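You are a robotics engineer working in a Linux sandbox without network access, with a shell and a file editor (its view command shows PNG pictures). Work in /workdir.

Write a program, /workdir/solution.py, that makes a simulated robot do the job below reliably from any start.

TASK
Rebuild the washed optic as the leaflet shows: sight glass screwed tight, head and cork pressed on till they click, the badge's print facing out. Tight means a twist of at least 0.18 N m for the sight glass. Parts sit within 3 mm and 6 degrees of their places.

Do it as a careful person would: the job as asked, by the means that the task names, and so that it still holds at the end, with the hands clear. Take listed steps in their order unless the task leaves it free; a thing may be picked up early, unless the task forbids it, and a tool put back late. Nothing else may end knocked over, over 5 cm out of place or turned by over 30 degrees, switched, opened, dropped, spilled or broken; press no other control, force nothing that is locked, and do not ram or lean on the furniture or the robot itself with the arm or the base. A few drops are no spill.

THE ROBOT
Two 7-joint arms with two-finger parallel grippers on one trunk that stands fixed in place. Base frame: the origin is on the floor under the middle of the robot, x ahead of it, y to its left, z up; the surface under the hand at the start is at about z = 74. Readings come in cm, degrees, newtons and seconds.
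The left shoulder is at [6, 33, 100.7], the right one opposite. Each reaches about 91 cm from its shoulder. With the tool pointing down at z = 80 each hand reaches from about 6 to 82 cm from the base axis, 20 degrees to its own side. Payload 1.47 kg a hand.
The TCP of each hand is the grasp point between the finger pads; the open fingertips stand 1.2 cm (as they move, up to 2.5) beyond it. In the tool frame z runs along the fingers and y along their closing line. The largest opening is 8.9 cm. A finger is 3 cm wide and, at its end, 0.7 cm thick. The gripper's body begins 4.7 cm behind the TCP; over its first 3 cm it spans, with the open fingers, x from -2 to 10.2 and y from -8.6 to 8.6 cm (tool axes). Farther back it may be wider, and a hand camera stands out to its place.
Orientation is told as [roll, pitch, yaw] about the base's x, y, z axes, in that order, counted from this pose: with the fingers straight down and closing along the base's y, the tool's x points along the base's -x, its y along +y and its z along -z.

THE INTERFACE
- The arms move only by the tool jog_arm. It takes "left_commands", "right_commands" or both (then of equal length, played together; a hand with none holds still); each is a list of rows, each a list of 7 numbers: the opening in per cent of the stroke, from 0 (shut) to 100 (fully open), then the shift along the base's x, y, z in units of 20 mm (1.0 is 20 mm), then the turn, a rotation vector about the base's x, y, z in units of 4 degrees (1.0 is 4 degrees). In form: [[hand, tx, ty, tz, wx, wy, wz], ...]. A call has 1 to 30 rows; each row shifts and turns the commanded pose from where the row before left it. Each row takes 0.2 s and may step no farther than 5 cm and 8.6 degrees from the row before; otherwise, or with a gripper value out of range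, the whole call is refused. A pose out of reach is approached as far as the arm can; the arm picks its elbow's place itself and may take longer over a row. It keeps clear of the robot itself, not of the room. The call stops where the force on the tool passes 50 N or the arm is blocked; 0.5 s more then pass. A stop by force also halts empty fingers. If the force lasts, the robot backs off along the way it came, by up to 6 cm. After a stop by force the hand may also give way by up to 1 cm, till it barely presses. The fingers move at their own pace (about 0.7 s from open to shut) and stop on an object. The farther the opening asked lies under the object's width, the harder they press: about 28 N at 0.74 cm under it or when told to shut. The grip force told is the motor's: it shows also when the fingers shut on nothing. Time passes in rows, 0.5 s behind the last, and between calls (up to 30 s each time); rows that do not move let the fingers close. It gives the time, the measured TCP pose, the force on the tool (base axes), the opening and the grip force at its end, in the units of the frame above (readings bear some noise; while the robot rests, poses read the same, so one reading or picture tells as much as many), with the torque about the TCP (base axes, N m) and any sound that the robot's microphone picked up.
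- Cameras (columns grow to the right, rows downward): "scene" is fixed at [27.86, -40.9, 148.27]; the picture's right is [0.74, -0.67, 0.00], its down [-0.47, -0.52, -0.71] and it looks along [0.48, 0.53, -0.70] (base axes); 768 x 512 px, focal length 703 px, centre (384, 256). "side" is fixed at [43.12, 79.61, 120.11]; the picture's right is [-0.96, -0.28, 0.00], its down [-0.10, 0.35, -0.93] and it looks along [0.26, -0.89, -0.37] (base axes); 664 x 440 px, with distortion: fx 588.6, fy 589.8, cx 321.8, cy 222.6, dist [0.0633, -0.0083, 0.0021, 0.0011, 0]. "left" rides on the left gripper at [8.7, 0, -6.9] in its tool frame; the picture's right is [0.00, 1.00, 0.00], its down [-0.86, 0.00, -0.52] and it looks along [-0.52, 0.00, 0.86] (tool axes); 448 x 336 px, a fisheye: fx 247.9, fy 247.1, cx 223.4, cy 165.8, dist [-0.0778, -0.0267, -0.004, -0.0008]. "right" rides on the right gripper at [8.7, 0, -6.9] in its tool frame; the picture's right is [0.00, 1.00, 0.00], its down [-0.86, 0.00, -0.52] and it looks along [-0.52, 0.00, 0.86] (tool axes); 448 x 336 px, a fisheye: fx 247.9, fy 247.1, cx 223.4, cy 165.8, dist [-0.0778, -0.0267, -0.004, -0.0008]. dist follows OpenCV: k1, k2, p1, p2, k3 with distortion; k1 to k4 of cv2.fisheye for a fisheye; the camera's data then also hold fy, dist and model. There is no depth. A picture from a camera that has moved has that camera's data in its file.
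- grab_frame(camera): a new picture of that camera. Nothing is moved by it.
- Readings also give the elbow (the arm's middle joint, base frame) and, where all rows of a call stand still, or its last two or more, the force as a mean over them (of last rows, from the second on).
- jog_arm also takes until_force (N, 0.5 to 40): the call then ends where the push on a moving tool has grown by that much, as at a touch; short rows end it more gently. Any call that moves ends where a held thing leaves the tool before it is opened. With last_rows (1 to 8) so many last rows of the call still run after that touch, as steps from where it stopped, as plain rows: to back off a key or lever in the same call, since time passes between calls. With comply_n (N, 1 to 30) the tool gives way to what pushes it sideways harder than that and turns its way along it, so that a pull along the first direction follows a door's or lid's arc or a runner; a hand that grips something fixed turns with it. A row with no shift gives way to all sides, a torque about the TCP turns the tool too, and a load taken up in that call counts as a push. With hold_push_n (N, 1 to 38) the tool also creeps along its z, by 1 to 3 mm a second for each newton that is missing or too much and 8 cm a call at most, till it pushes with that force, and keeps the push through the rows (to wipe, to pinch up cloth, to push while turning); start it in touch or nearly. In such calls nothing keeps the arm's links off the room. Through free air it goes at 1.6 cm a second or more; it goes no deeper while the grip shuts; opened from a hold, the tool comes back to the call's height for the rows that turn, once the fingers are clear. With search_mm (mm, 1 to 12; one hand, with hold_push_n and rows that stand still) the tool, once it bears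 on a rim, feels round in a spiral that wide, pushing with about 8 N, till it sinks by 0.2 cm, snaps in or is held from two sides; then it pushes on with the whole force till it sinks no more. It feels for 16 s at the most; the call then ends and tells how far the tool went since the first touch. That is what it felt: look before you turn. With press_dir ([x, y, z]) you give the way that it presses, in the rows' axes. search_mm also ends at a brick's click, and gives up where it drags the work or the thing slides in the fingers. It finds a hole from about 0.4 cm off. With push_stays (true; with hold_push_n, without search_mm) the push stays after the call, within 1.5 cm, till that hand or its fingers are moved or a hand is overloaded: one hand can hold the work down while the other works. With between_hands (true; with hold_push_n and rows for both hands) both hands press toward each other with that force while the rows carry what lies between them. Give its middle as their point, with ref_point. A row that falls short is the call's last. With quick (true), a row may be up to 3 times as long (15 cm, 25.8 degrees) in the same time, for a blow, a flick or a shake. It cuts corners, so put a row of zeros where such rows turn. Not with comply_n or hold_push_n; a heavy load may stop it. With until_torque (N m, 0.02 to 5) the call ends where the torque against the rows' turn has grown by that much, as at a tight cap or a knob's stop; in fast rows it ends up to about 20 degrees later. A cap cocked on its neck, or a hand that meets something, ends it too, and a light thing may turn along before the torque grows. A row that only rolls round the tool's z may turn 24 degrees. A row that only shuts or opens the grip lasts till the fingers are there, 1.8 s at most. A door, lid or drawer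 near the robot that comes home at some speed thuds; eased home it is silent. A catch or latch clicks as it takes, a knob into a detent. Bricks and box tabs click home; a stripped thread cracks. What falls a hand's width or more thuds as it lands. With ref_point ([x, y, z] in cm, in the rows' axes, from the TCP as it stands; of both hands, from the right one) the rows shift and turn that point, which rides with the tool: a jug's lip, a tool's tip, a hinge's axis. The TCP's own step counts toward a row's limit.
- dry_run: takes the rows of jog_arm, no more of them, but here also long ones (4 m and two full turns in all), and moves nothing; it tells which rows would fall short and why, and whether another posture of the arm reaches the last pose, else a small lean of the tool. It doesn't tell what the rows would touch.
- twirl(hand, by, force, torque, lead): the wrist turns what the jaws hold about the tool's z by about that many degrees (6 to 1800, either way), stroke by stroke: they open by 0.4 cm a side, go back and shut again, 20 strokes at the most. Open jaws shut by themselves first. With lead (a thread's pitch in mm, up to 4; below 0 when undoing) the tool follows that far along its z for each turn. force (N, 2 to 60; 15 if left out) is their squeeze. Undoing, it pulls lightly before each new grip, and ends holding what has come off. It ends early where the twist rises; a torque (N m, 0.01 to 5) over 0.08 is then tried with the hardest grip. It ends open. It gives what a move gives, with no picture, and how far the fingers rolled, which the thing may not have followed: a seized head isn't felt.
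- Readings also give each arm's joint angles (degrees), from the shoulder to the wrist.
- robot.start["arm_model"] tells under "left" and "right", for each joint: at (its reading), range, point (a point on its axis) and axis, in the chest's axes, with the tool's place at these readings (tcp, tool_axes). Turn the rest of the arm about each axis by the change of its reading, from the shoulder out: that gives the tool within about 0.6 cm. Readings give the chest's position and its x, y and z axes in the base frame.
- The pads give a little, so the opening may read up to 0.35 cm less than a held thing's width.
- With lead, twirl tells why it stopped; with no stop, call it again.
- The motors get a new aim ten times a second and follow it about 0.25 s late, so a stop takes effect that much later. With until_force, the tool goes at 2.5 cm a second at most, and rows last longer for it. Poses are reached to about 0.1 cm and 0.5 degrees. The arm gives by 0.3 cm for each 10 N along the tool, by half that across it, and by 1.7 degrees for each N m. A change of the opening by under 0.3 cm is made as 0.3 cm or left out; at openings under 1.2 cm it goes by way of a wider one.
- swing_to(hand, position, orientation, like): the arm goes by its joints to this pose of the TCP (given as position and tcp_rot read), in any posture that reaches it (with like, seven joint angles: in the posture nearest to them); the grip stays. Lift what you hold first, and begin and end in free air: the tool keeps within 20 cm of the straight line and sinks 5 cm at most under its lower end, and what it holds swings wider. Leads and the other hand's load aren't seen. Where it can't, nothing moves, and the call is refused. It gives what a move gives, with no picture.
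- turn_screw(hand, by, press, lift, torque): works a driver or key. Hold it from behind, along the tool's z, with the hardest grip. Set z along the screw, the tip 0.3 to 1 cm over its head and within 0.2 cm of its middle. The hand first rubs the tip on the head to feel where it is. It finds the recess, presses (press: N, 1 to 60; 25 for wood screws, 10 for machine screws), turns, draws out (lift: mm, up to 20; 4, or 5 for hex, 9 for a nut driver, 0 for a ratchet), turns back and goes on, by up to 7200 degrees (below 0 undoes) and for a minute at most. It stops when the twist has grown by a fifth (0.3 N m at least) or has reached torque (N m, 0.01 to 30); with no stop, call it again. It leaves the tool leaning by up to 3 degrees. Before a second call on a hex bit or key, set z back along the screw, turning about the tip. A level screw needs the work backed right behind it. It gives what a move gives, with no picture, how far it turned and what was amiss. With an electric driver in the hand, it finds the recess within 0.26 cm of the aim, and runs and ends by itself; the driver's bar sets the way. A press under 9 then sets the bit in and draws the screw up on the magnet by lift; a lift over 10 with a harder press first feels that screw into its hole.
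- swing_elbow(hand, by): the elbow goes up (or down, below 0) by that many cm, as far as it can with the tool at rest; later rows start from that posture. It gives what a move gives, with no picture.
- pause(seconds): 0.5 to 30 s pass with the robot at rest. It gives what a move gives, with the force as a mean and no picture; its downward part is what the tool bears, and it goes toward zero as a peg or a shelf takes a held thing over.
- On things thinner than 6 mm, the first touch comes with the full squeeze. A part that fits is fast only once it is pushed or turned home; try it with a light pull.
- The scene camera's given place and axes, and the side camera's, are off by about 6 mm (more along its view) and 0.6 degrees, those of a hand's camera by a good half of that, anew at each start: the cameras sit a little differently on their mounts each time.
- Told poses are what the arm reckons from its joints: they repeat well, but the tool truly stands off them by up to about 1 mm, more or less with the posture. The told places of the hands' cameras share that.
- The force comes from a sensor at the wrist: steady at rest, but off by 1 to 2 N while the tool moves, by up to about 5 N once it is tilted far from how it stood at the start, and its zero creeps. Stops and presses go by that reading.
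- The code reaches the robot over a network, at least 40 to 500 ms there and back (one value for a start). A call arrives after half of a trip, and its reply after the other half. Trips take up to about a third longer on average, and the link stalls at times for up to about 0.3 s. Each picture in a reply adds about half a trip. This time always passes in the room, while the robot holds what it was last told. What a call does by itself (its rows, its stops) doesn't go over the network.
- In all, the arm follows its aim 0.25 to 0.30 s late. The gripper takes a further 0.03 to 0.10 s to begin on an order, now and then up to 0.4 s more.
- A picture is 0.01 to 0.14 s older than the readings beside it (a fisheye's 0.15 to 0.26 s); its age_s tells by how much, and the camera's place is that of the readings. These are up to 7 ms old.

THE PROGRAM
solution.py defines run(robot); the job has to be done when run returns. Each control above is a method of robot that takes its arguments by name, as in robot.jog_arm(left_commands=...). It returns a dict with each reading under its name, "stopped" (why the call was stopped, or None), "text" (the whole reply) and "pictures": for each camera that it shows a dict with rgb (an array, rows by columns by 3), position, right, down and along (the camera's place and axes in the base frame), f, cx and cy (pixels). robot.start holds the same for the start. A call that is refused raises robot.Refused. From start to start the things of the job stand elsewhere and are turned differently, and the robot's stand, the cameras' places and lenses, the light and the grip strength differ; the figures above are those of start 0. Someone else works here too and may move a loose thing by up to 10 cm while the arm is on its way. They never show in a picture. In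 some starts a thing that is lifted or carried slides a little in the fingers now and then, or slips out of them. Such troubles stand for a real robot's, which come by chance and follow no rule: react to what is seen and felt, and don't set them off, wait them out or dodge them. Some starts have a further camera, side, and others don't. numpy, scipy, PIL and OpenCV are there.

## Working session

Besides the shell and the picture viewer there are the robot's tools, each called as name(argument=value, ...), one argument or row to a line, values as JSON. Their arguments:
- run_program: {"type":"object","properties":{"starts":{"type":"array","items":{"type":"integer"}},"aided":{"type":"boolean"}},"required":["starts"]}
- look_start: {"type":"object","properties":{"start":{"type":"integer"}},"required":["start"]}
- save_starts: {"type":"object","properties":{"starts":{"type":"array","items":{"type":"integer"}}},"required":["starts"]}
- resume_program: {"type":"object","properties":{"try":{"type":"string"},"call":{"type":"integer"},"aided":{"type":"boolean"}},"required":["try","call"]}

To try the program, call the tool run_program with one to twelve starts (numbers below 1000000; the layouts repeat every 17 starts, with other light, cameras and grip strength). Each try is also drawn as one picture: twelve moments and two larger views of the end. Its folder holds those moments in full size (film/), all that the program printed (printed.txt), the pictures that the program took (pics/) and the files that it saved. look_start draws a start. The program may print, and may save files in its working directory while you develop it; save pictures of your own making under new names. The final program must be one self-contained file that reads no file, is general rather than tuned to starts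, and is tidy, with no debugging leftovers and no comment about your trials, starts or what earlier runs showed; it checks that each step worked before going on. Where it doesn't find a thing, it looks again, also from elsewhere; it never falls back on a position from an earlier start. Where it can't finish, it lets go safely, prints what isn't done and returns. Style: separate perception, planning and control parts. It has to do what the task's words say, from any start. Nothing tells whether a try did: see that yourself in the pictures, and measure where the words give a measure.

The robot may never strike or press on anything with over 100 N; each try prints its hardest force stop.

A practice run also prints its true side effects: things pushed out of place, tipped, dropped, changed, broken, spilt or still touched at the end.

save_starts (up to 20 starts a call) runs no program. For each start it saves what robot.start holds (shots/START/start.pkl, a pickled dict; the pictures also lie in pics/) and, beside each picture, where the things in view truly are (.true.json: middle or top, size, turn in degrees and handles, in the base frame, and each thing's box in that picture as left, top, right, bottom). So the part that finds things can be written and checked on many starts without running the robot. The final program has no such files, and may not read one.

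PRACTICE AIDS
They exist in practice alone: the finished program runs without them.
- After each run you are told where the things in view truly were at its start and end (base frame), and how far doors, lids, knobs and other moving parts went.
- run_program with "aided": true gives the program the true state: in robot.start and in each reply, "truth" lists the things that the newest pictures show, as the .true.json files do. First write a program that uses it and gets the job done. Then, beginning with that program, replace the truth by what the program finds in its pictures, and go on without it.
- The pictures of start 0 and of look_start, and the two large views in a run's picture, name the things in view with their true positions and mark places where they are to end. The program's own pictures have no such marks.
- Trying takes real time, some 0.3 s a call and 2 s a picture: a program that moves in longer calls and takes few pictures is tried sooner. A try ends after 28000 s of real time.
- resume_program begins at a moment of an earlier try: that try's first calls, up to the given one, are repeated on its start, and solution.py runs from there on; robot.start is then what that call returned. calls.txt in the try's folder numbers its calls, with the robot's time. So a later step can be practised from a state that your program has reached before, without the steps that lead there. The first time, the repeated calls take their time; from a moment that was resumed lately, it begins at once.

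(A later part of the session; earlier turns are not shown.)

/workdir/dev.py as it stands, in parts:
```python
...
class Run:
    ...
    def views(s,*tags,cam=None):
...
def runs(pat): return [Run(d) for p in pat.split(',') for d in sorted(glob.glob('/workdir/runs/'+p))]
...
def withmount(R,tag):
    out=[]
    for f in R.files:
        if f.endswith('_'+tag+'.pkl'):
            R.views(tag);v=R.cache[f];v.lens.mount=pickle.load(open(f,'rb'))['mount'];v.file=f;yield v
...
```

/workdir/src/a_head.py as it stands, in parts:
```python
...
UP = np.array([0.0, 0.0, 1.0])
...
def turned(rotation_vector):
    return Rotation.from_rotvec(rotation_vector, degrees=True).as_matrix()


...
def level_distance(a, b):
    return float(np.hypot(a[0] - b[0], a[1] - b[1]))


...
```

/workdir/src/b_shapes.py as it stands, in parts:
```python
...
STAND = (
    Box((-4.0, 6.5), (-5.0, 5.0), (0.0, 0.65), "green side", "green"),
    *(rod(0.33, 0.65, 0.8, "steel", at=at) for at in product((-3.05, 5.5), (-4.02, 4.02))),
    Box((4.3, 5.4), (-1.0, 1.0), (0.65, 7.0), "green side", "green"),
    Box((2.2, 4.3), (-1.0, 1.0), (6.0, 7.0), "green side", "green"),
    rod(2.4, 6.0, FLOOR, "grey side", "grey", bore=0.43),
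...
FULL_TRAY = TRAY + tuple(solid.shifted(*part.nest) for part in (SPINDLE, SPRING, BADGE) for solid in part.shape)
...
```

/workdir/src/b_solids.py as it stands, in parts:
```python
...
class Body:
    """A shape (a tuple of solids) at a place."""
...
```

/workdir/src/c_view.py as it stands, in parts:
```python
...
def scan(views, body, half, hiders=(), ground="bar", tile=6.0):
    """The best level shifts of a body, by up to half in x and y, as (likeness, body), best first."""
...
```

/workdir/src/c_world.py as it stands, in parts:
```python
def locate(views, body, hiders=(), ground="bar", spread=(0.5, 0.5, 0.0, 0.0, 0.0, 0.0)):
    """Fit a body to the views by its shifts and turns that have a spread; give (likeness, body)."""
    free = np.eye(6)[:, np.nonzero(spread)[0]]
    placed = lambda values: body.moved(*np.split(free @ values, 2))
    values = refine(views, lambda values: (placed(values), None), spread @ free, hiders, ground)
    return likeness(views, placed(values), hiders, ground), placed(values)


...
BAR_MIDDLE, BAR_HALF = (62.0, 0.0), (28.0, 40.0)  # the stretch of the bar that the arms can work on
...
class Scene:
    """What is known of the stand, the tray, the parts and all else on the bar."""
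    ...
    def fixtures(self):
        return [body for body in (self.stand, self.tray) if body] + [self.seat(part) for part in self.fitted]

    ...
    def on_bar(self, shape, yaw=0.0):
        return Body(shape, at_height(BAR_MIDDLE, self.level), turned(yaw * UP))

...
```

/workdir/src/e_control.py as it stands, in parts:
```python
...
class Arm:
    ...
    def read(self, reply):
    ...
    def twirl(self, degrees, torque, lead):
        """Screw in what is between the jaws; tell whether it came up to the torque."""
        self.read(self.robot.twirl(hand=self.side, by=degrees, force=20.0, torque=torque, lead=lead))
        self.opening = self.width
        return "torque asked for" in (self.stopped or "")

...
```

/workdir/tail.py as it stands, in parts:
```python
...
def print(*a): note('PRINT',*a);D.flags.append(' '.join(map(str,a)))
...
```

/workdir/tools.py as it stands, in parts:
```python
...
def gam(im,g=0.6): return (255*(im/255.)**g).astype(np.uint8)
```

View /workdir/v/a.png

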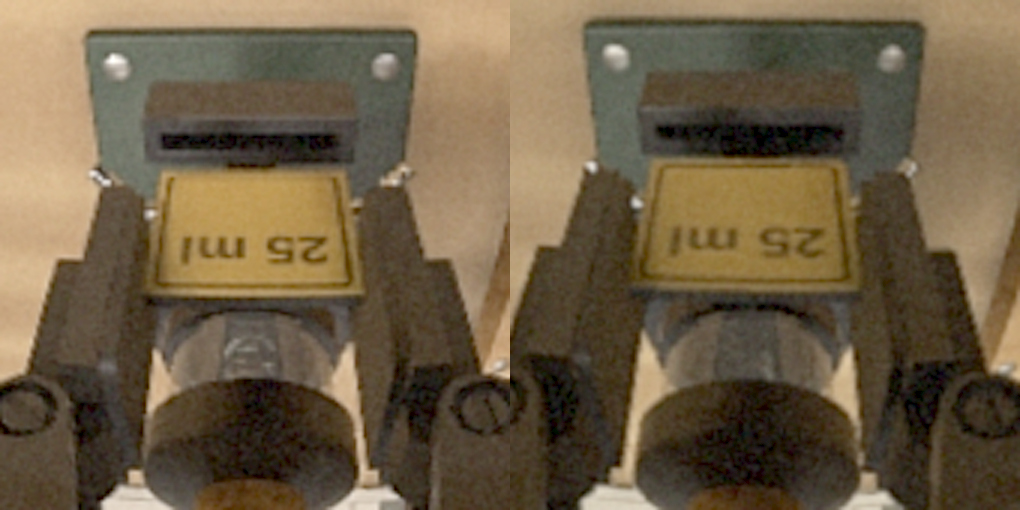

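```bash
cd /workdir && cat > solution.py <<'E'
import numpy as np
def run(robot):
    g=100*2.8/8.9
    P=[np.array(robot.start['left_position'])]
    def j(v,n,**k):
        d=robot.jog_arm(left_commands=[[g,*map(float,np.array(v)/2/n),0,0,0]]*n,**k);P[0]=np.array(d['left_position']);return d
    def show(t,d):print(t,d['left_position'],d['left_tcp_rot'],d['left_force'],d['left_wrist_torque'],d['left_width'],(d['stopped'] or '')[:70],[l[:90] for l in d['text'].splitlines() if l.startswith(('heard','felt','search'))])
    def go(x,y):
        j([0,0,86.5-P[0][2]],2);j(np.array([x,y,86.1])-P[0],5)
    go(51.88,3.0)
    show('f2',j([0,0,-1.4],12,until_force=2.0))
    show('f5',j([0,0,-1.0],12,until_force=5.0))
    d=j([0,0,0],3,hold_push_n=4.0,search_mm=3.0);show('search',d);print([l for l in d['text'].splitlines() if not l.startswith(('left','right','chest','truth'))])
    show('after',j([0,0,-0.6],6,until_force=4.0))
    d=robot.grab_frame(camera='left');t=d['truth'];t=t['things'] if isinstance(t,dict) else t
    print([x for x in t if 'badge' in x['name']])
E
```

```text
(no output)
```

resume_program(
  try="033_start28",
  call=307,
  aided=true,
)

```text
start 28: the program ran to its end; ended at 580 s after 7 calls; force stops 0; side effects: measure badge is still touched; picture: runs/034_start28/film.png
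truly, at the start (base frame, cm): sealing ring middle [58.7, 20.8, 77.2], turned 90.0 degrees; valve spindle middle [64.5, 15.0, 78.3], turned 90.0 degrees; coil spring middle [58.7, 15.0, 77.7], turned 90.0 degrees; measure badge middle [64.5, 20.6, 76.2], turned -90.0 degrees; sight glass middle [73.6, 0.9, 76.1], turned -109.0 degrees; optic head middle [74.3, 19.9, 76.2], turned -13.0 degrees; cork sleeve middle [53.2, -10.8, 75.2], turned -93.0 degrees; thumb nut middle [57.0, 50.0, 91.2], turned -90.0 degrees; tasting glass middle [53.0, -25.5, 77.5], turned 90.0 degrees; top cover middle [57.0, 55.0, 90.5], turned -90.0 degrees; tasting glass middle [61.8, -25.5, 77.5], turned 90.0 degrees
truly, at the end (base frame, cm): sealing ring middle [56.5, 3.1, 81.8], turned 84.0 degrees; valve spindle middle [56.5, 3.0, 82.1], turned 90.0 degrees; coil spring middle [56.4, 3.0, 83.5], turned 90.0 degrees; measure badge middle [51.9, 3.0, 81.7], turned -90.0 degrees; sight glass middle [56.5, 3.0, 84.1], turned -130.0 degrees; optic head middle [56.5, 3.0, 87.7], turned -15.0 degrees; cork sleeve middle [56.5, 3.0, 88.4], turned -93.0 degrees; tasting glass middle [53.0, -25.5, 77.5], turned 90.0 degrees; tasting glass middle [61.8, -25.5, 77.5], turned 90.0 degrees; tasting glass middle [70.6, -25.5, 77.5], turned 90.0 degrees; leaflet middle [89.2, 4.2, 87.3], turned -91.0 degrees; scrap tray middle [71.5, 36.0, 75.3], turned -90.0 degrees; red miniature middle [70.5, -34.0, 79.3], turned -90.0 degrees; flight board middle [56.0, -50.0, 75.1], turned -90.0 degrees
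f2 [51.93, 2.95, 85.7] [-0.1, -0.1, -0.3] [0.5, -0.5, 0.7] [0.07, 0.05, 0.02] 3.59 stopped in row 6 (left hand): the force on the tool changed by as much []
f5 [51.95, 2.93, 85.7] [-0.1, -0.1, -0.3] [0.8, -0.6, 0.6] [0.08, 0.1, 0.02] 3.59 stopped in row 5 (left hand): the force on the tool changed by as much []
search [52.04, 3.03, 84.51] [0.1, 0.1, -0.1] [0.4, -0.7, 0.5] [0.09, 0.06, 0.03] 3.59 stopped in row 3 (left hand): it sank and bears again, or is held from []
['time_s: 578.9', 'the left tool went since the first touch: [0.06, 0.12, -1.19]', 'stopped in row 3 (left hand): it sank and bears again, or is held from two sides; the commanded pose is now the measured one']
after [52.04, 3.03, 84.51] [0.1, 0.1, -0.2] [0.3, -1.0, 0.6] [0.16, 0.03, 0.02] 3.59 stopped in row 4 (left hand): the force on the tool changed by as much []
[{'name': 'measure badge', 'centre': [51.9, 3.0, 81.7], 'size': [3.6, 0.3, 3.4], 'yaw': -90.0, 'tilt': 0, 'foot_top_z': [80.0, 83.4]}]
```

```bash
cd /workdir && cat > solution.py <<'E'
import numpy as np
def run(robot):
    g=100*2.8/8.9
    P=[np.array(robot.start['left_position'])]
    def j(v,n,**k):
        d=robot.jog_arm(left_commands=[[g,*map(float,np.array(v)/2/n),0,0,0]]*n,**k);P[0]=np.array(d['left_position']);return d
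    def go(x,y):
        j([0,0,86.5-P[0][2]],4);j(np.array([x,y,86.1])-P[0],5)
    for k,(x,y) in enumerate([(0,0),(-.1,0),(.1,.1),(-.1,-.15),(.25,0),(0,.2),(-.2,.1),(.1,-.2),(0,0),(.15,0),(-.05,.05),(0,-.1)]):
        go(51.88+x,3.0+y)
        d=j([0,0,-1.4],12,until_force=2.0);a=P[0].copy();t0=d['time_s']
        if a[2]>85.3:d=j([0,0,0],3,hold_push_n=4.0,search_mm=3.0)
        p=robot.grab_frame(camera='left');t=p['truth'];t=t['things'] if isinstance(t,dict) else t;b=[x for x in t if 'badge' in x['name']][0]
        print((a-[51.88,3,85.7]).round(2),(P[0]-[51.88,3,85.7]).round(2),d['left_tcp_rot'],round(d['time_s']-t0),(d['stopped'] or '')[28:60],b['centre'],b['tilt'])
E
```

```text
(no output)
```

resume_program(
  try="033_start28",
  call=307,
  aided=true,
)

```text
start 28: the program ran to its end; ended at 686 s after 59 calls; force stops 0; side effects: measure badge is still touched; picture: runs/035_start28/film.png
truly, at the start (base frame, cm): sealing ring middle [58.7, 20.8, 77.2], turned 90.0 degrees; valve spindle middle [64.5, 15.0, 78.3], turned 90.0 degrees; coil spring middle [58.7, 15.0, 77.7], turned 90.0 degrees; measure badge middle [64.5, 20.6, 76.2], turned -90.0 degrees; sight glass middle [73.6, 0.9, 76.1], turned -109.0 degrees; optic head middle [74.3, 19.9, 76.2], turned -13.0 degrees; cork sleeve middle [53.2, -10.8, 75.2], turned -93.0 degrees; thumb nut middle [57.0, 50.0, 91.2], turned -90.0 degrees; tasting glass middle [53.0, -25.5, 77.5], turned 90.0 degrees; top cover middle [57.0, 55.0, 90.5], turned -90.0 degrees; tasting glass middle [61.8, -25.5, 77.5], turned 90.0 degrees
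truly, at the end (base frame, cm): valve spindle middle [56.5, 3.0, 82.1], turned 90.0 degrees; coil spring middle [56.4, 3.0, 83.5], turned 90.0 degrees; measure badge middle [51.9, 3.0, 81.7], turned -90.0 degrees; sight glass middle [56.5, 3.0, 84.1], turned -130.0 degrees; optic head middle [56.5, 3.0, 87.7], turned -15.0 degrees; cork sleeve middle [56.5, 3.0, 88.4], turned -93.0 degrees; tasting glass middle [53.0, -25.5, 77.5], turned 90.0 degrees; tasting glass middle [61.8, -25.5, 77.5], turned 90.0 degrees; tasting glass middle [70.6, -25.5, 77.5], turned 90.0 degrees; leaflet middle [89.2, 4.2, 87.3], turned -91.0 degrees; scrap tray middle [71.5, 36.0, 75.3], turned -90.0 degrees; red miniature middle [70.5, -34.0, 79.3], turned -90.0 degrees; flight board middle [56.0, -50.0, 75.1], turned -90.0 degrees
[ 0.06 -0.09 -0.01] [ 0.03 -0.06 -1.2 ] [0.2, -0.7, 0.4] 6 : it sank and bears again, or is [51.9, 3.0, 81.7] 1
[-0.1   0.04  0.01] [ 0.01 -0.06 -1.19] [0.2, -0.7, 0.4] 4 : it sank and bears again, or is [51.9, 3.0, 81.7] 1
[ 0.13  0.02 -0.01] [ 0.02  0.04 -1.19] [0.1, -1.0, -0.3] 5 : it sank and bears again, or is [51.9, 3.1, 81.7] 1
[-0.06 -0.12 -0.02] [-0.04 -0.04 -1.22] [0.1, -1.3, 0.0] 8 : it sank and bears again, or is [51.8, 3.0, 81.7] 2
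[ 0.24 -0.01 -0.01] [ 0.    0.06 -1.19] [0.0, -1.2, 0.3] 6 : it sank and bears again, or is [51.9, 3.1, 81.7] 2
[0.02 0.22 0.01] [-0.05  0.08 -1.2 ] [0.0, -1.5, 0.3] 5 : it sank and bears again, or is [51.8, 3.1, 81.7] 2
[-0.17  0.06 -0.01] [-0.08 -0.05 -1.21] [0.1, -1.6, 0.3] 4 : it sank and bears again, or is [51.8, 3.0, 81.7] 2
[ 0.12 -0.27 -0.01] [ 0.16  0.03 -1.23] [0.2, -1.3, 0.2] 7 : it sank and bears again, or is [52.0, 3.0, 81.7] 3
[-0.01  0.   -0.03] [ 0.13  0.05 -1.22] [0.2, -1.4, 0.2] 4 : it sank and bears again, or is [51.9, 3.1, 81.7] 3
[ 0.12  0.01 -1.07] [ 0.12  0.01 -1.07] [0.2, -1.4, 0.2] 0  [51.9, 3.0, 81.9] 3
[ 0.    0.01 -0.04] [ 0.09 -0.07 -1.23] [0.2, -1.6, 0.2] 4 : it sank and bears again, or is [51.9, 3.0, 81.7] 2
[ 0.06 -0.02 -0.02] [ 0.08 -0.05 -1.23] [0.2, -1.6, 0.2] 3 : it sank and bears again, or is [51.9, 3.0, 81.7] 2
```

```bash
cd /workdir && cat > solution.py <<'E'
import numpy as np
def run(robot):
    g=100*2.8/8.9
    P=[np.array(robot.start['left_position'])]
    def j(v,n,w=0,**k):
        d=robot.jog_arm(left_commands=[[g,*map(float,np.array(v)/2/n),0,0,w/4/n]]*n,**k);P[0]=np.array(d['left_position']);return d
    def show(tag,d):
        p=robot.grab_frame(camera='left');t=p['truth'];t=t['things'] if isinstance(t,dict) else t
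        b=[(x['centre'],x['tilt'],x['yaw'],x['foot_top_z'][0]) for x in t if x['name'] in('sight glass','sealing ring')]
        print(tag,d['left_position'],d['left_tcp_rot'],d['left_force'],d['left_wrist_torque'][2],d['left_width'],(d['stopped'] or '')[-30:],b)
    show('touch',j([0,0,0],1))
    show('5N',j([0,0,-.6],10,until_force=5.0))
    show('hold',j([0,0,0],6,hold_push_n=5.0))
    show('turn',j([0,0,0],4,w=40,hold_push_n=5.0))
    show('turn',j([0,0,0],4,w=-40,hold_push_n=5.0))
    for k in range(3):
        d=robot.twirl(hand='left',by=400,force=20,torque=.28,lead=1.5);show('twirl',d)
E
```

```text
(no output)
```

resume_program(
  try="033_start43",
  call=210,
  aided=true,
)

```text
start 43: the program ran to its end; ended at 465 s after 16 calls; force stops 0; side effects: none; picture: runs/036_start43/film.png
truly, at the start (base frame, cm): sealing ring middle [64.9, 15.9, 77.1], turned 90.0 degrees; valve spindle middle [69.5, 10.0, 78.3], turned 90.0 degrees; coil spring middle [63.7, 10.0, 77.7], turned 90.0 degrees; measure badge middle [69.5, 15.6, 76.2], turned -90.0 degrees; sight glass middle [69.6, -15.4, 76.1], turned 99.0 degrees; optic head middle [72.6, -22.2, 76.2], turned -75.0 degrees; cork sleeve middle [53.1, -18.2, 75.2], turned -71.0 degrees; tasting glass middle [58.0, -30.5, 77.5], turned 90.0 degrees; tasting glass middle [66.8, -30.5, 77.5], turned 90.0 degrees; thumb nut middle [62.0, 45.0, 91.2], turned -90.0 degrees
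truly, at the end (base frame, cm): sealing ring middle [61.5, -2.0, 81.8], turned 74.0 degrees; valve spindle middle [61.5, -2.0, 82.1], turned 88.0 degrees; coil spring middle [61.6, -2.0, 83.5], turned 89.0 degrees; measure badge middle [69.5, 15.6, 76.2], turned -90.0 degrees; sight glass middle [61.5, -2.0, 84.3], turned 5.0 degrees; optic head middle [72.6, -22.2, 76.2], turned -75.0 degrees; cork sleeve middle [53.1, -18.2, 75.2], turned -71.0 degrees; leaflet middle [91.1, -9.0, 87.3], turned -87.0 degrees; tasting glass middle [58.0, -30.5, 77.5], turned 90.0 degrees; tasting glass middle [66.8, -30.5, 77.5], turned 90.0 degrees; tasting glass middle [75.6, -30.5, 77.5], turned 90.0 degrees; scrap tray middle [76.5, 31.0, 75.3], turned -90.0 degrees; red miniature middle [75.5, -39.0, 79.3], turned -90.0 degrees
touch [61.47, -1.96, 87.11] [0.1, -0.1, 0.1] [0.3, 0.1, 0.5] 0.0 3.51  [([61.5, -1.9, 81.8], 0, 84.0, 81.5), ([61.7, -2.0, 84.5], 17, 123.0, 81.6)]
5N [61.48, -1.98, 87.11] [0.1, -0.1, 0.1] [0.5, -0.1, 0.7] 0.01 3.51 , as far along as the tool got [([61.5, -1.9, 81.8], 0, 84.0, 81.5), ([61.7, -2.0, 84.5], 17, 123.0, 81.6)]
hold [61.48, -1.99, 87.1] [0.1, -0.1, 0.1] [-0.8, 0.8, 4.8] 0.0 3.51  [([61.5, -1.9, 81.8], 0, 84.0, 81.5), ([61.7, -2.0, 84.5], 17, 123.0, 81.6)]
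turn [61.43, -1.91, 87.11] [0.3, -0.2, 39.9] [-2.6, 1.5, 5.1] -0.02 3.51  [([61.5, -1.9, 81.8], 0, 84.0, 81.5), ([61.6, -1.8, 84.5], 17, 163.0, 81.6)]
turn [61.48, -2.09, 87.11] [-0.3, -0.4, 0.1] [-0.5, -0.4, 5.5] 0.01 3.51  [([61.5, -1.9, 81.8], 0, 84.0, 81.5), ([61.7, -2.1, 84.5], 18, 123.0, 81.6)]
twirl [61.52, -2.0, 87.21] [-0.2, -0.3, 139.6] [0.5, 0.3, 0.4] 0.0 5.37  [([61.5, -2.0, 81.8], 0, 82.0, 81.5), ([61.5, -2.0, 84.3], 16, 83.0, 81.5)]
twirl [61.43, -1.93, 87.27] [0.1, -0.2, 99.5] [0.5, -0.1, 0.2] 0.0 5.37  [([61.5, -2.0, 81.8], 0, 75.0, 81.5), ([61.5, -2.0, 84.3], 14, 43.0, 81.6)]
twirl [61.49, -2.03, 87.37] [0.7, -0.3, 59.5] [0.7, 0.2, 0.1] -0.01 5.37  [([61.5, -2.0, 81.8], 0, 74.0, 81.5), ([61.5, -2.0, 84.3], 14, 5.0, 81.6)]
```

```bash
cd /workdir && cat > solution.py <<'E'
import numpy as np
def run(robot):
    g=100*2.8/8.9
    P=[0]
    def j(v,n,w=0,**k):
        d=robot.jog_arm(left_commands=[[g,*map(float,np.array(v)/2/n),0,0,w/4/n]]*n,**k);P[0]=np.array(d['left_position']);return d
    def show(tag,d):
        p=robot.grab_frame(camera='left');t=p['truth'];t=t['things'] if isinstance(t,dict) else t
        b=[(x['centre'],x['tilt'],x['foot_top_z'][0]) for x in t if x['name'] in('sight glass',)]
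        print(tag,d['left_position'],d['left_force'],d['left_wrist_torque'][:2],d['left_width'],d['left_grasp_force'],b)
    show('',j([0,0,0],1))
    show('',j([0,0,-.5],4))
    for k in range(6):show('',j([0,0,-.15],2))
E
```

```text
(no output)
```

resume_program(
  try="033_start43",
  call=208,
  aided=true,
)

```text
start 43: the program ran to its end; ended at 366 s after 16 calls; force stops 0; side effects: measure glass is still touched; picture: runs/037_start43/film.png
truly, at the start (base frame, cm): sealing ring middle [64.9, 15.9, 77.1], turned 90.0 degrees; valve spindle middle [69.5, 10.0, 78.3], turned 90.0 degrees; coil spring middle [63.7, 10.0, 77.7], turned 90.0 degrees; measure badge middle [69.5, 15.6, 76.2], turned -90.0 degrees; sight glass middle [69.6, -15.4, 76.1], turned 99.0 degrees; optic head middle [72.6, -22.2, 76.2], turned -75.0 degrees; cork sleeve middle [53.1, -18.2, 75.2], turned -71.0 degrees; tasting glass middle [58.0, -30.5, 77.5], turned 90.0 degrees; tasting glass middle [66.8, -30.5, 77.5], turned 90.0 degrees; thumb nut middle [62.0, 45.0, 91.2], turned -90.0 degrees
truly, at the end (base frame, cm): sealing ring middle [61.5, -1.9, 81.8], turned 84.0 degrees; valve spindle middle [61.5, -2.0, 82.1], turned 89.0 degrees; coil spring middle [61.5, -2.0, 83.5], turned 90.0 degrees; measure badge middle [69.5, 15.6, 76.2], turned -90.0 degrees; sight glass middle [61.5, -2.0, 84.4], turned 128.0 degrees; optic head middle [72.6, -22.2, 76.2], turned -75.0 degrees; cork sleeve middle [53.1, -18.2, 75.2], turned -71.0 degrees; leaflet middle [91.1, -9.0, 87.3], turned -87.0 degrees; tasting glass middle [58.0, -30.5, 77.5], turned 90.0 degrees; tasting glass middle [66.8, -30.5, 77.5], turned 90.0 degrees; tasting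 glass middle [75.6, -30.5, 77.5], turned 90.0 degrees; scrap tray middle [76.5, 31.0, 75.3], turned -90.0 degrees; red miniature middle [75.5, -39.0, 79.3], turned -90.0 degrees
 [61.45, -1.92, 88.35] [0.3, -0.1, 0.2] [0.02, 0.03] 3.55 27.5 [([61.3, -1.9, 85.8], 0, 83.7)]
 [61.43, -1.91, 87.83] [0.3, -0.1, 0.3] [0.03, 0.04] 3.55 27.4 [([61.3, -1.9, 85.3], 0, 83.2)]
 [61.42, -1.94, 87.64] [0.3, 0.0, 0.2] [0.01, 0.05] 3.55 27.5 [([61.3, -1.9, 85.1], 0, 83.0)]
 [61.44, -1.94, 87.53] [0.4, -0.3, 0.3] [0.05, 0.04] 3.55 27.2 [([61.3, -1.9, 85.0], 0, 82.9)]
 [61.44, -1.96, 87.34] [0.3, -0.1, 0.1] [0.04, 0.04] 3.55 27.6 [([61.3, -1.9, 84.8], 0, 82.7)]
 [61.44, -1.95, 87.2] [0.4, -0.2, 0.1] [0.04, 0.06] 3.55 28.0 [([61.5, -2.0, 84.7], 9, 82.1)]
 [61.44, -1.94, 87.01] [0.3, -0.1, 0.2] [0.03, 0.04] 3.55 27.5 [([61.5, -1.9, 84.5], 9, 81.9)]
 [61.44, -1.95, 86.9] [0.4, -0.2, 0.3] [0.04, 0.05] 3.55 27.5 [([61.5, -2.0, 84.4], 9, 81.8)]
```

```bash
cd /workdir && cat > solution.py <<'E'
import numpy as np
def run(robot):
    P=[0,0]
    def j(v,n,w=0,o=2.8,**k):
        d=robot.jog_arm(left_commands=[[100*o/8.9,*map(float,np.array(v)/2/n),0,0,w/4/n]]*n,**k);P[:]=np.array(d['left_position']),d['left_tcp_rot'][2];return d
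    def st(d):
        p=robot.grab_frame(camera='left');t=p['truth'];t=t['things'] if isinstance(t,dict) else t
        b=[x for x in t if x['name'] in('sight glass',)][0]
        return f"z{d['left_position'][2]} F{np.abs(d['left_force']).max()} w{d['left_width']} {b['centre']} t{b['tilt']} |"
    j([0,0,0],1)
    for dx in (0,-.3,.3,-.45,.2,-.2):
        j([61.45+dx-P[0][0],-1.97-P[0][1],0],4)
        o=[st(j([0,0,-2],14,until_force=2.5))]
        o+=[st(j([0,0,0],1,o=5.5))]
        j([61.45-P[0][0],-1.97-P[0][1],87.2-P[0][2]],13,w=90,o=5.5)
        o+=[st(j([0,0,0],1))]
        o+=[st(j([0,0,-1],7,until_force=2.5))]
        o+=[st(j([0,0,0],1,o=5.5))]
        print(dx,*o)
        j([61.45-P[0][0],-1.97-P[0][1],86.95-P[0][2]],13,w=-P[1],o=5.5);j([0,0,0],1);j([0,0,88.35-P[0][2]],5)
E
```

```text
(no output)
```

resume_program(
  try="033_start43",
  call=208,
  aided=true,
)

```text
start 43: the program ran to its end; ended at 471 s after 91 calls; force stops 0; side effects: measure glass is still touched; picture: runs/038_start43/film.png
truly, at the start (base frame, cm): sealing ring middle [64.9, 15.9, 77.1], turned 90.0 degrees; valve spindle middle [69.5, 10.0, 78.3], turned 90.0 degrees; coil spring middle [63.7, 10.0, 77.7], turned 90.0 degrees; measure badge middle [69.5, 15.6, 76.2], turned -90.0 degrees; sight glass middle [69.6, -15.4, 76.1], turned 99.0 degrees; optic head middle [72.6, -22.2, 76.2], turned -75.0 degrees; cork sleeve middle [53.1, -18.2, 75.2], turned -71.0 degrees; tasting glass middle [58.0, -30.5, 77.5], turned 90.0 degrees; tasting glass middle [66.8, -30.5, 77.5], turned 90.0 degrees; thumb nut middle [62.0, 45.0, 91.2], turned -90.0 degrees
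truly, at the end (base frame, cm): sealing ring middle [61.6, -2.0, 81.8], turned 84.0 degrees; valve spindle middle [61.5, -2.0, 82.1], turned 93.0 degrees; coil spring middle [61.4, -2.0, 83.5], turned 52.0 degrees; measure badge middle [69.5, 15.6, 76.2], turned -90.0 degrees; sight glass middle [61.5, -1.9, 85.7], turned 99.0 degrees; optic head middle [72.6, -22.2, 76.2], turned -75.0 degrees; cork sleeve middle [53.1, -18.2, 75.2], turned -71.0 degrees; leaflet middle [91.1, -9.0, 87.3], turned -87.0 degrees; tasting glass middle [58.0, -30.5, 77.5], turned 90.0 degrees; tasting glass middle [66.8, -30.5, 77.5], turned 90.0 degrees; tasting glass middle [75.6, -30.5, 77.5], turned 90.0 degrees; scrap tray middle [76.5, 31.0, 75.3], turned -90.0 degrees; red miniature middle [75.5, -39.0, 79.3], turned -90.0 degrees
0 z86.88 F0.6 w3.55 [61.5, -2.0, 84.4] t9 | z86.88 F0.4 w5.48 [61.5, -2.0, 84.3] t8 | z87.3 F3.1 w3.55 [61.5, -2.0, 84.5] t0 | z87.3 F0.9 w3.55 [61.5, -2.0, 84.5] t0 | z87.31 F0.3 w5.44 [61.5, -2.0, 84.5] t0 |
-0.3 z86.94 F0.5 w3.55 [61.1, -1.9, 84.6] t0 | z86.94 F0.3 w5.44 [61.5, -2.0, 84.3] t11 | z87.29 F2.6 w3.74 [61.5, -1.9, 84.4] t8 | z87.29 F1.1 w3.74 [61.4, -1.9, 84.4] t8 | z87.31 F0.5 w5.51 [61.5, -2.0, 84.3] t11 |
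0.3 z87.36 F0.6 w3.55 [61.9, -1.9, 84.7] t11 | z87.35 F0.5 w5.48 [61.1, -1.9, 84.5] t16 | z87.29 F1.2 w3.81 [61.3, -1.9, 84.4] t11 | z87.29 F1.0 w3.81 [61.3, -1.9, 84.4] t11 | z87.28 F0.5 w5.48 [61.5, -1.9, 84.3] t16 |
-0.45 z87.06 F0.8 w3.55 [61.2, -2.0, 84.5] t16 | z87.05 F0.5 w5.48 [61.2, -2.0, 84.5] t16 | z87.32 F2.2 w3.89 [61.2, -2.0, 84.4] t13 | z87.35 F1.8 w3.85 [61.2, -2.0, 84.5] t13 | z87.33 F0.5 w5.44 [61.5, -2.0, 84.3] t18 |
0.2 z86.92 F0.4 w3.59 [61.6, -2.0, 84.3] t18 | z86.92 F0.5 w5.48 [61.5, -2.0, 84.3] t17 | z87.3 F2.0 w3.81 [61.4, -2.0, 84.4] t11 | z87.33 F1.5 w3.81 [61.4, -2.0, 84.4] t11 | z87.29 F0.6 w5.48 [61.5, -2.0, 84.3] t14 |
-0.2 z86.93 F1.2 w3.55 [61.5, -2.0, 84.3] t14 | z86.93 F0.7 w5.48 [61.5, -2.0, 84.3] t14 | z87.28 F1.3 w3.77 [61.3, -2.0, 84.4] t8 | z87.3 F1.1 w3.74 [61.3, -2.0, 84.4] t8 | z87.29 F0.7 w5.51 [61.5, -2.0, 84.3] t13 |
```

```bash
cd /workdir && cat > solution.py <<'E'
import numpy as np
def run(robot):
    P=[0,0]
    def j(v,n,w=0,o=2.8,**k):
        d=robot.jog_arm(left_commands=[[100*o/8.9,*map(float,np.array(v)/2/n),0,0,w/4/n]]*n,**k);P[:]=np.array(d['left_position']),d['left_tcp_rot'][2];return d
    def st(d):
        p=robot.grab_frame(camera='left');t=p['truth'];t=t['things'] if isinstance(t,dict) else t
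        b=[x for x in t if x['name'] in('sight glass',)][0]
        return f"z{d['left_position'][2]} w{d['left_width']} {np.round(np.array(b['centre'])-[61.5,-2,84.5],1).tolist()} t{b['tilt']} |".replace(', ',',')
    to=lambda z,dx=0,dy=0:[61.45+dx-P[0][0],-1.97+dy-P[0][1],z-P[0][2]]
    j([0,0,0],1)
    for dx in (0,-.3,.3,-.45,.2,-.2,.4,-.25):
        j(to(88.35,dx),4);o=[]
        for k in range(4):
            o+=['\n  down',st(j([0,0,-2],14,until_force=2.5))]
            j([0,0,0],1,o=5.5)
            j(to(87.1),13,w=(90 if P[1]<45 else 0)-P[1],o=5.5)
            d=j([0,0,0],1);o+=['cross',st(d)]
            if d['left_width']<3.66:break
            j([0,0,1.3],5);o+=['up',st(j(to(88.35),3))]
        print(dx,*o)
        j([0,0,0],1,o=5.5)
        j(to(87.0),13,w=-P[1],o=5.5);j([0,0,0],1);j([0,0,1.3],5)
E
```

```text
(no output)
```

resume_program(
  try="033_start43",
  call=208,
  aided=true,
)

```text
start 43: the program ran to its end; ended at 495 s after 89 calls; force stops 0; side effects: measure glass is still touched; picture: runs/039_start43/film.png
truly, at the start (base frame, cm): sealing ring middle [64.9, 15.9, 77.1], turned 90.0 degrees; valve spindle middle [69.5, 10.0, 78.3], turned 90.0 degrees; coil spring middle [63.7, 10.0, 77.7], turned 90.0 degrees; measure badge middle [69.5, 15.6, 76.2], turned -90.0 degrees; sight glass middle [69.6, -15.4, 76.1], turned 99.0 degrees; optic head middle [72.6, -22.2, 76.2], turned -75.0 degrees; cork sleeve middle [53.1, -18.2, 75.2], turned -71.0 degrees; tasting glass middle [58.0, -30.5, 77.5], turned 90.0 degrees; tasting glass middle [66.8, -30.5, 77.5], turned 90.0 degrees; thumb nut middle [62.0, 45.0, 91.2], turned -90.0 degrees
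truly, at the end (base frame, cm): sealing ring middle [61.5, -1.9, 81.8], turned 84.0 degrees; valve spindle middle [61.5, -2.0, 82.1], turned 89.0 degrees; coil spring middle [61.5, -2.0, 83.5], turned 90.0 degrees; measure badge middle [69.5, 15.6, 76.2], turned -90.0 degrees; sight glass middle [61.5, -2.0, 84.6], turned 125.0 degrees; optic head middle [72.6, -22.2, 76.2], turned -75.0 degrees; cork sleeve middle [53.1, -18.2, 75.2], turned -71.0 degrees; leaflet middle [91.1, -9.0, 87.3], turned -87.0 degrees; tasting glass middle [58.0, -30.5, 77.5], turned 90.0 degrees; tasting glass middle [66.8, -30.5, 77.5], turned 90.0 degrees; tasting glass middle [75.6, -30.5, 77.5], turned 90.0 degrees; scrap tray middle [76.5, 31.0, 75.3], turned -90.0 degrees; red miniature middle [75.5, -39.0, 79.3], turned -90.0 degrees
0 
  down z86.88 w3.55 [0.0,0.0,-0.1] t9 | cross z87.31 w3.55 [0.0,0.0,0.0] t0 |
-0.3 
  down z87.14 w3.55 [0.0,0.0,0.0] t0 | cross z87.22 w3.55 [0.0,0.0,0.0] t0 |
0.3 
  down z87.0 w3.55 [0.0,0.0,0.0] t0 | cross z87.09 w3.55 [0.0,0.0,0.0] t0 |
-0.45 
  down z87.04 w3.51 [0.0,0.0,0.0] t0 | cross z87.16 w3.51 [0.0,0.0,0.0] t0 |
0.2 
  down z87.08 w3.51 [0.0,0.0,0.0] t0 | cross z87.14 w3.51 [0.0,0.0,0.0] t0 |
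-0.2 
  down z86.98 w3.51 [0.0,0.0,0.0] t0 | cross z87.23 w3.51 [0.0,0.0,0.0] t0 |
0.4 
  down z86.96 w3.51 [0.0,0.0,0.0] t0 | cross z87.15 w3.51 [0.0,0.0,0.0] t0 |
-0.25 
  down z87.04 w3.51 [0.0,0.0,0.0] t0 | cross z87.16 w3.51 [0.0,0.0,0.0] t0 |
```

```bash
cd /workdir && python - <<'E'
s=open('solution.py').read()
i=s.index("    for dx in")
s=s[:i]+'''    for dx in (-.2,-.35,.3,-.3,.45,.25,0):
        v=(dx,0) if P[1]<45 else (0,dx)
        j(to(88.35,*v),4)
        o=['down',st(j([0,0,-2],14,until_force=2.5))]
        j([0,0,0],1,o=5.5)
        j(to(87.0),13,w=(90 if P[1]<45 else 0)-P[1],o=5.5)
        d=j([0,0,0],1);o+=['cross',st(d)]
        if d['left_width']>3.66:
            j([0,0,1.3],5);o+=['up',st(j(to(88.35),3))]
        print(dx,*o)
        if d['left_width']<3.66:break
'''
open('solution.py','w').write(s)
E
```

```text
(no output)
```

resume_program(
  try="033_start43",
  call=208,
  aided=true,
)

```text
start 43: the program ran to its end; ended at 368 s after 8 calls; force stops 0; side effects: measure glass is still touched; picture: runs/040_start43/film.png
truly, at the start (base frame, cm): sealing ring middle [64.9, 15.9, 77.1], turned 90.0 degrees; valve spindle middle [69.5, 10.0, 78.3], turned 90.0 degrees; coil spring middle [63.7, 10.0, 77.7], turned 90.0 degrees; measure badge middle [69.5, 15.6, 76.2], turned -90.0 degrees; sight glass middle [69.6, -15.4, 76.1], turned 99.0 degrees; optic head middle [72.6, -22.2, 76.2], turned -75.0 degrees; cork sleeve middle [53.1, -18.2, 75.2], turned -71.0 degrees; tasting glass middle [58.0, -30.5, 77.5], turned 90.0 degrees; tasting glass middle [66.8, -30.5, 77.5], turned 90.0 degrees; thumb nut middle [62.0, 45.0, 91.2], turned -90.0 degrees
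truly, at the end (base frame, cm): sealing ring middle [61.5, -1.9, 81.8], turned 84.0 degrees; valve spindle middle [61.5, -2.0, 82.1], turned 89.0 degrees; coil spring middle [61.5, -2.0, 83.5], turned 90.0 degrees; measure badge middle [69.5, 15.6, 76.2], turned -90.0 degrees; sight glass middle [61.5, -2.0, 84.5], turned 129.0 degrees; optic head middle [72.6, -22.2, 76.2], turned -75.0 degrees; cork sleeve middle [53.1, -18.2, 75.2], turned -71.0 degrees; leaflet middle [91.1, -9.0, 87.3], turned -87.0 degrees; tasting glass middle [58.0, -30.5, 77.5], turned 90.0 degrees; tasting glass middle [66.8, -30.5, 77.5], turned 90.0 degrees; tasting glass middle [75.6, -30.5, 77.5], turned 90.0 degrees; scrap tray middle [76.5, 31.0, 75.3], turned -90.0 degrees; red miniature middle [75.5, -39.0, 79.3], turned -90.0 degrees
-0.2 down z87.11 w3.55 [-0.4,0.0,0.1] t0 | cross z87.23 w3.55 [0.0,0.0,0.0] t0 |
```

```bash
cd /workdir && sed -i 's/for dx in (-.2,-.35,.3,-.3,.45,.25,0):/for dx in (.45,.3,-.3,.25,-.25,.4,0):/' solution.py
```

```text
(no output)
```

resume_program(
  try="033_start43",
  call=208,
  aided=true,
)

```text
start 43: the program ran to its end; ended at 368 s after 8 calls; force stops 0; side effects: measure glass is still touched; picture: runs/041_start43/film.png
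truly, at the start (base frame, cm): sealing ring middle [64.9, 15.9, 77.1], turned 90.0 degrees; valve spindle middle [69.5, 10.0, 78.3], turned 90.0 degrees; coil spring middle [63.7, 10.0, 77.7], turned 90.0 degrees; measure badge middle [69.5, 15.6, 76.2], turned -90.0 degrees; sight glass middle [69.6, -15.4, 76.1], turned 99.0 degrees; optic head middle [72.6, -22.2, 76.2], turned -75.0 degrees; cork sleeve middle [53.1, -18.2, 75.2], turned -71.0 degrees; tasting glass middle [58.0, -30.5, 77.5], turned 90.0 degrees; tasting glass middle [66.8, -30.5, 77.5], turned 90.0 degrees; thumb nut middle [62.0, 45.0, 91.2], turned -90.0 degrees
truly, at the end (base frame, cm): sealing ring middle [61.5, -1.9, 81.8], turned 84.0 degrees; valve spindle middle [61.5, -2.0, 82.1], turned 89.0 degrees; coil spring middle [61.5, -2.0, 83.5], turned 90.0 degrees; measure badge middle [69.5, 15.6, 76.2], turned -90.0 degrees; sight glass middle [61.5, -2.0, 84.5], turned 129.0 degrees; optic head middle [72.6, -22.2, 76.2], turned -75.0 degrees; cork sleeve middle [53.1, -18.2, 75.2], turned -71.0 degrees; leaflet middle [91.1, -9.0, 87.3], turned -87.0 degrees; tasting glass middle [58.0, -30.5, 77.5], turned 90.0 degrees; tasting glass middle [66.8, -30.5, 77.5], turned 90.0 degrees; tasting glass middle [75.6, -30.5, 77.5], turned 90.0 degrees; scrap tray middle [76.5, 31.0, 75.3], turned -90.0 degrees; red miniature middle [75.5, -39.0, 79.3], turned -90.0 degrees
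0.45 down z87.07 w3.55 [0.0,0.0,0.0] t0 | cross z87.09 w3.55 [0.0,0.0,0.0] t0 |
```

```bash
cd /workdir && cat > t11.py <<'E'
from dev import *
from multiprocessing import Pool
def one(R):
    vs=R.views('survey_survey')[:6];sc=Scene();o=f'{R.start:3d} '
    for shape,true in((STAND,R.C),(FULL_TRAY,R.post)):
        f=scan(vs,sc.on_bar(shape,0),BAR_HALF,sc.fixtures(),tile=8.0)
        good=[(s,b) for s,b in f if level_distance(b.position,true)<2];bad=[(s,b) for s,b in f if level_distance(b.position,true)>=2]
        o+=f' true {good[0][0] if good else 0:.2f} other {bad[0][0]:.2f} at {(bad[0][1].position-true)[:2].round()}  |'
        if shape is STAND:sc.stand=good[0][1]
    return o
if __name__=='__main__':
    print('\n'.join(Pool(2).map(one,runs('033*,028*'))))
    R=runs('033_start27')[0];vs=R.views('survey_survey')[:6]
    cv2.imwrite('v/a.png',np.vstack([np.hstack([gam(v.rgb[:,:,::-1],.7) for v in vs[k:k+3]]) for k in(0,3)]))
E
OMP_NUM_THREADS=1 timeout 570 python t11.py
```

```text
 25  true 0.63 other 0.45 at [21.  4.]  | true 0.50 other 0.34 at [ 4. 37.]  |
 27  true 0.65 other 0.44 at [ 23. -15.]  | true 0.48 other 0.42 at [ -7. -56.]  |
 28  true 0.72 other 0.48 at [ 30. -15.]  | true 0.56 other 0.27 at [-5. -0.]  |
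 43  true 0.68 other 0.49 at [ 24. -15.]  | true 0.64 other 0.47 at [ -6. -58.]  |
 44  true 0.76 other 0.49 at [ 23. -15.]  | true 0.55 other 0.45 at [ -6. -56.]  |
 45  true 0.72 other 0.49 at [27. -7.]  | true 0.64 other 0.30 at [ -4. -56.]  |
 46  true 0.67 other 0.51 at [ 26. -13.]  | true 0.57 other 0.47 at [ -6. -57.]  |
 47  true 0.69 other 0.48 at [27. -5.]  | true 0.64 other 0.39 at [11.  2.]  |
 48  true 0.67 other 0.50 at [23. -9.]  | true 0.59 other 0.29 at [5. 1.]  |
 49  true 0.73 other 0.54 at [22. -9.]  | true 0.59 other 0.47 at [ -6. -56.]  |
 50  true 0.74 other 0.45 at [24. -8.]  | true 0.57 other 0.35 at [ 3. -0.]  |
 51  true 0.59 other 0.45 at [26.  4.]  | true 0.55 other 0.40 at [ -6. -56.]  |
 35  true 0.69 other 0.50 at [23. -8.]  | true 0.58 other 0.38 at [ -7. -56.]  |
 36  true 0.76 other 0.52 at [21. -9.]  | true 0.63 other 0.32 at [ 3. -0.]  |
 37  true 0.71 other 0.44 at [ 26. -11.]  | true 0.53 other 0.38 at [ 9. -1.]  |
 38  true 0.71 other 0.53 at [25. -6.]  | true 0.67 other 0.37 at [-1. -7.]  |
 39  true 0.75 other 0.48 at [ 16. -15.]  | true 0.65 other 0.30 at [ 3. -0.]  |
 40  true 0.70 other 0.50 at [25. -8.]  | true 0.66 other 0.38 at [-0. -6.]  |
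 41  true 0.67 other 0.51 at [26. -8.]  | true 0.63 other 0.34 at [ -6. -56.]  |
 42  true 0.64 other 0.47 at [21.  5.]  | true 0.53 other 0.34 at [ 4. 37.]  |
```

View /workdir/v/a.png

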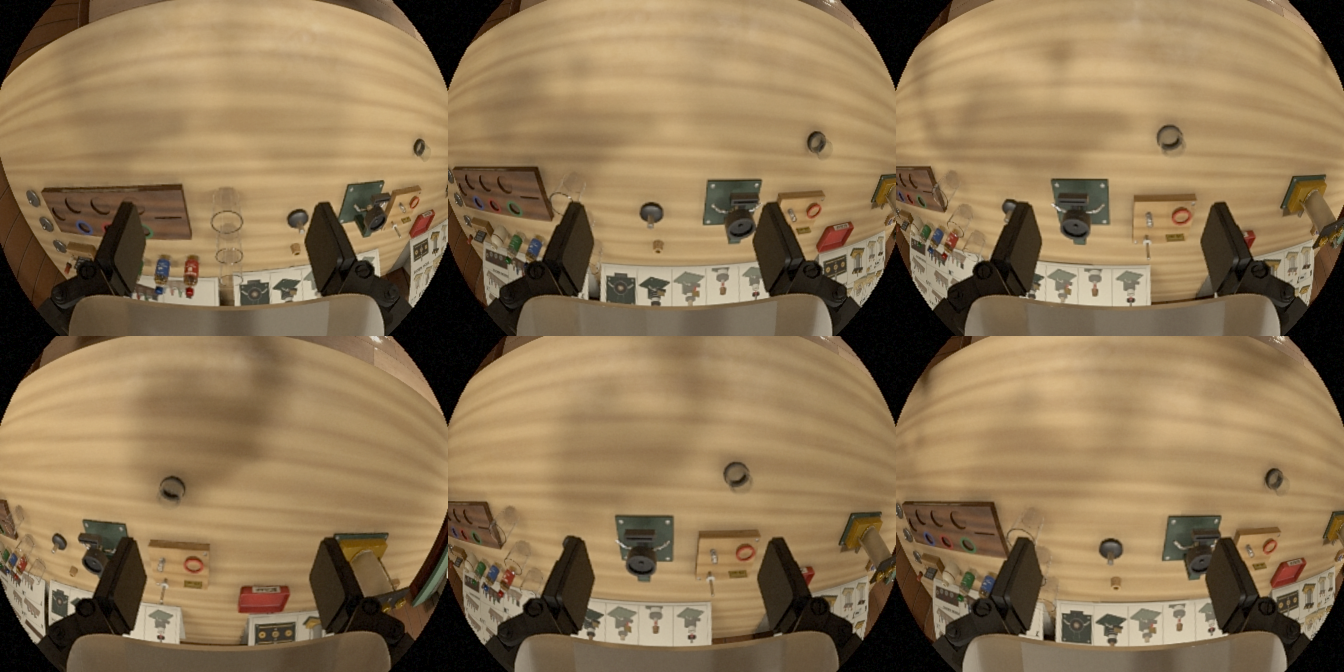

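```bash
cd /workdir && cat > t11.py <<'E'
from dev import *
from multiprocessing import Pool
def one(R):
    vs=R.views('survey_survey')[:6];sc=Scene();o=f'{R.start:3d} '
    for shape,true,mid,half in((STAND,R.C,[60,0,74.],(16,28)),(FULL_TRAY,R.post,R.C,(16,28))):
        f=[(s,b) for yaw in range(-150,181,30) for s,b in scan(vs,Body(shape,np.array(mid),turned(yaw*UP)),half,sc.fixtures(),tile=8.0)[:3]]
        ok=lambda b:level_distance(b.position,true)<2 and abs(b.yaw)<1
        good=max([p for p in f if ok(p[1])],key=lambda p:p[0]);bad=max([p for p in f if not ok(p[1])],key=lambda p:p[0])
        o+=f' true {good[0]:.2f} other {bad[0]:.2f} at {(bad[1].position-true)[:2].round()} {bad[1].yaw:.0f} |'
        if shape is STAND:sc.stand=good[1]
    if R.start!=27:
        cl=list(withmount(R,'survey_prepare'));s,b=locate(cl,Body(FULL_TRAY,R.post),[sc.stand]);o+=f' close {s:.2f}'
    else:
        cl=list(withmount(R,'survey_prepare'));b=Body(FULL_TRAY,np.array([62.3,-41.0,74]),turned(180*UP));s,b=locate(cl,scan(cl,b,(4,4))[0][1],[sc.stand]);o+=f' false close {s:.2f}'
    return o
if __name__=='__main__':
    print('\n'.join(Pool(2).map(one,runs('033_start2*,033_start51,033_start49,028_start42,028_start37,028_start39'))))
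E
time OMP_NUM_THREADS=1 timeout 570 python t11.py
```

```text
 25  true 0.66 other 0.54 at [-0. -0.] 30 | true 0.49 other 0.46 at [ 0. -5.] 90 | close 0.53
 27  true 0.73 other 0.57 at [-1.  0.] -30 | true 0.51 other 0.47 at [-0. -5.] 90 | false close 0.08
 28  true 0.70 other 0.57 at [-0.  0.] -30 | true 0.56 other 0.48 at [ 0. -5.] 90 | close 0.58
 51  true 0.59 other 0.50 at [0. 0.] 30 | true 0.49 other 0.44 at [ 0. -5.] 90 | close 0.59
 49  true 0.79 other 0.61 at [-0. -0.] -30 | true 0.61 other 0.58 at [ 0. -6.] 90 | close 0.61
 42  true 0.66 other 0.53 at [-0. -0.] 30 | true 0.49 other 0.45 at [ 0. -6.] 90 | close 0.54
 37  true 0.77 other 0.60 at [-0. -0.] 30 | true 0.55 other 0.50 at [ 0. -6.] 90 | close 0.61
 39  true 0.73 other 0.60 at [-0. -0.] 30 | true 0.64 other 0.56 at [ 0. -6.] 90 | close 0.59
real	6m17.270s
user	12m14.609s
sys	0m1.559s
```

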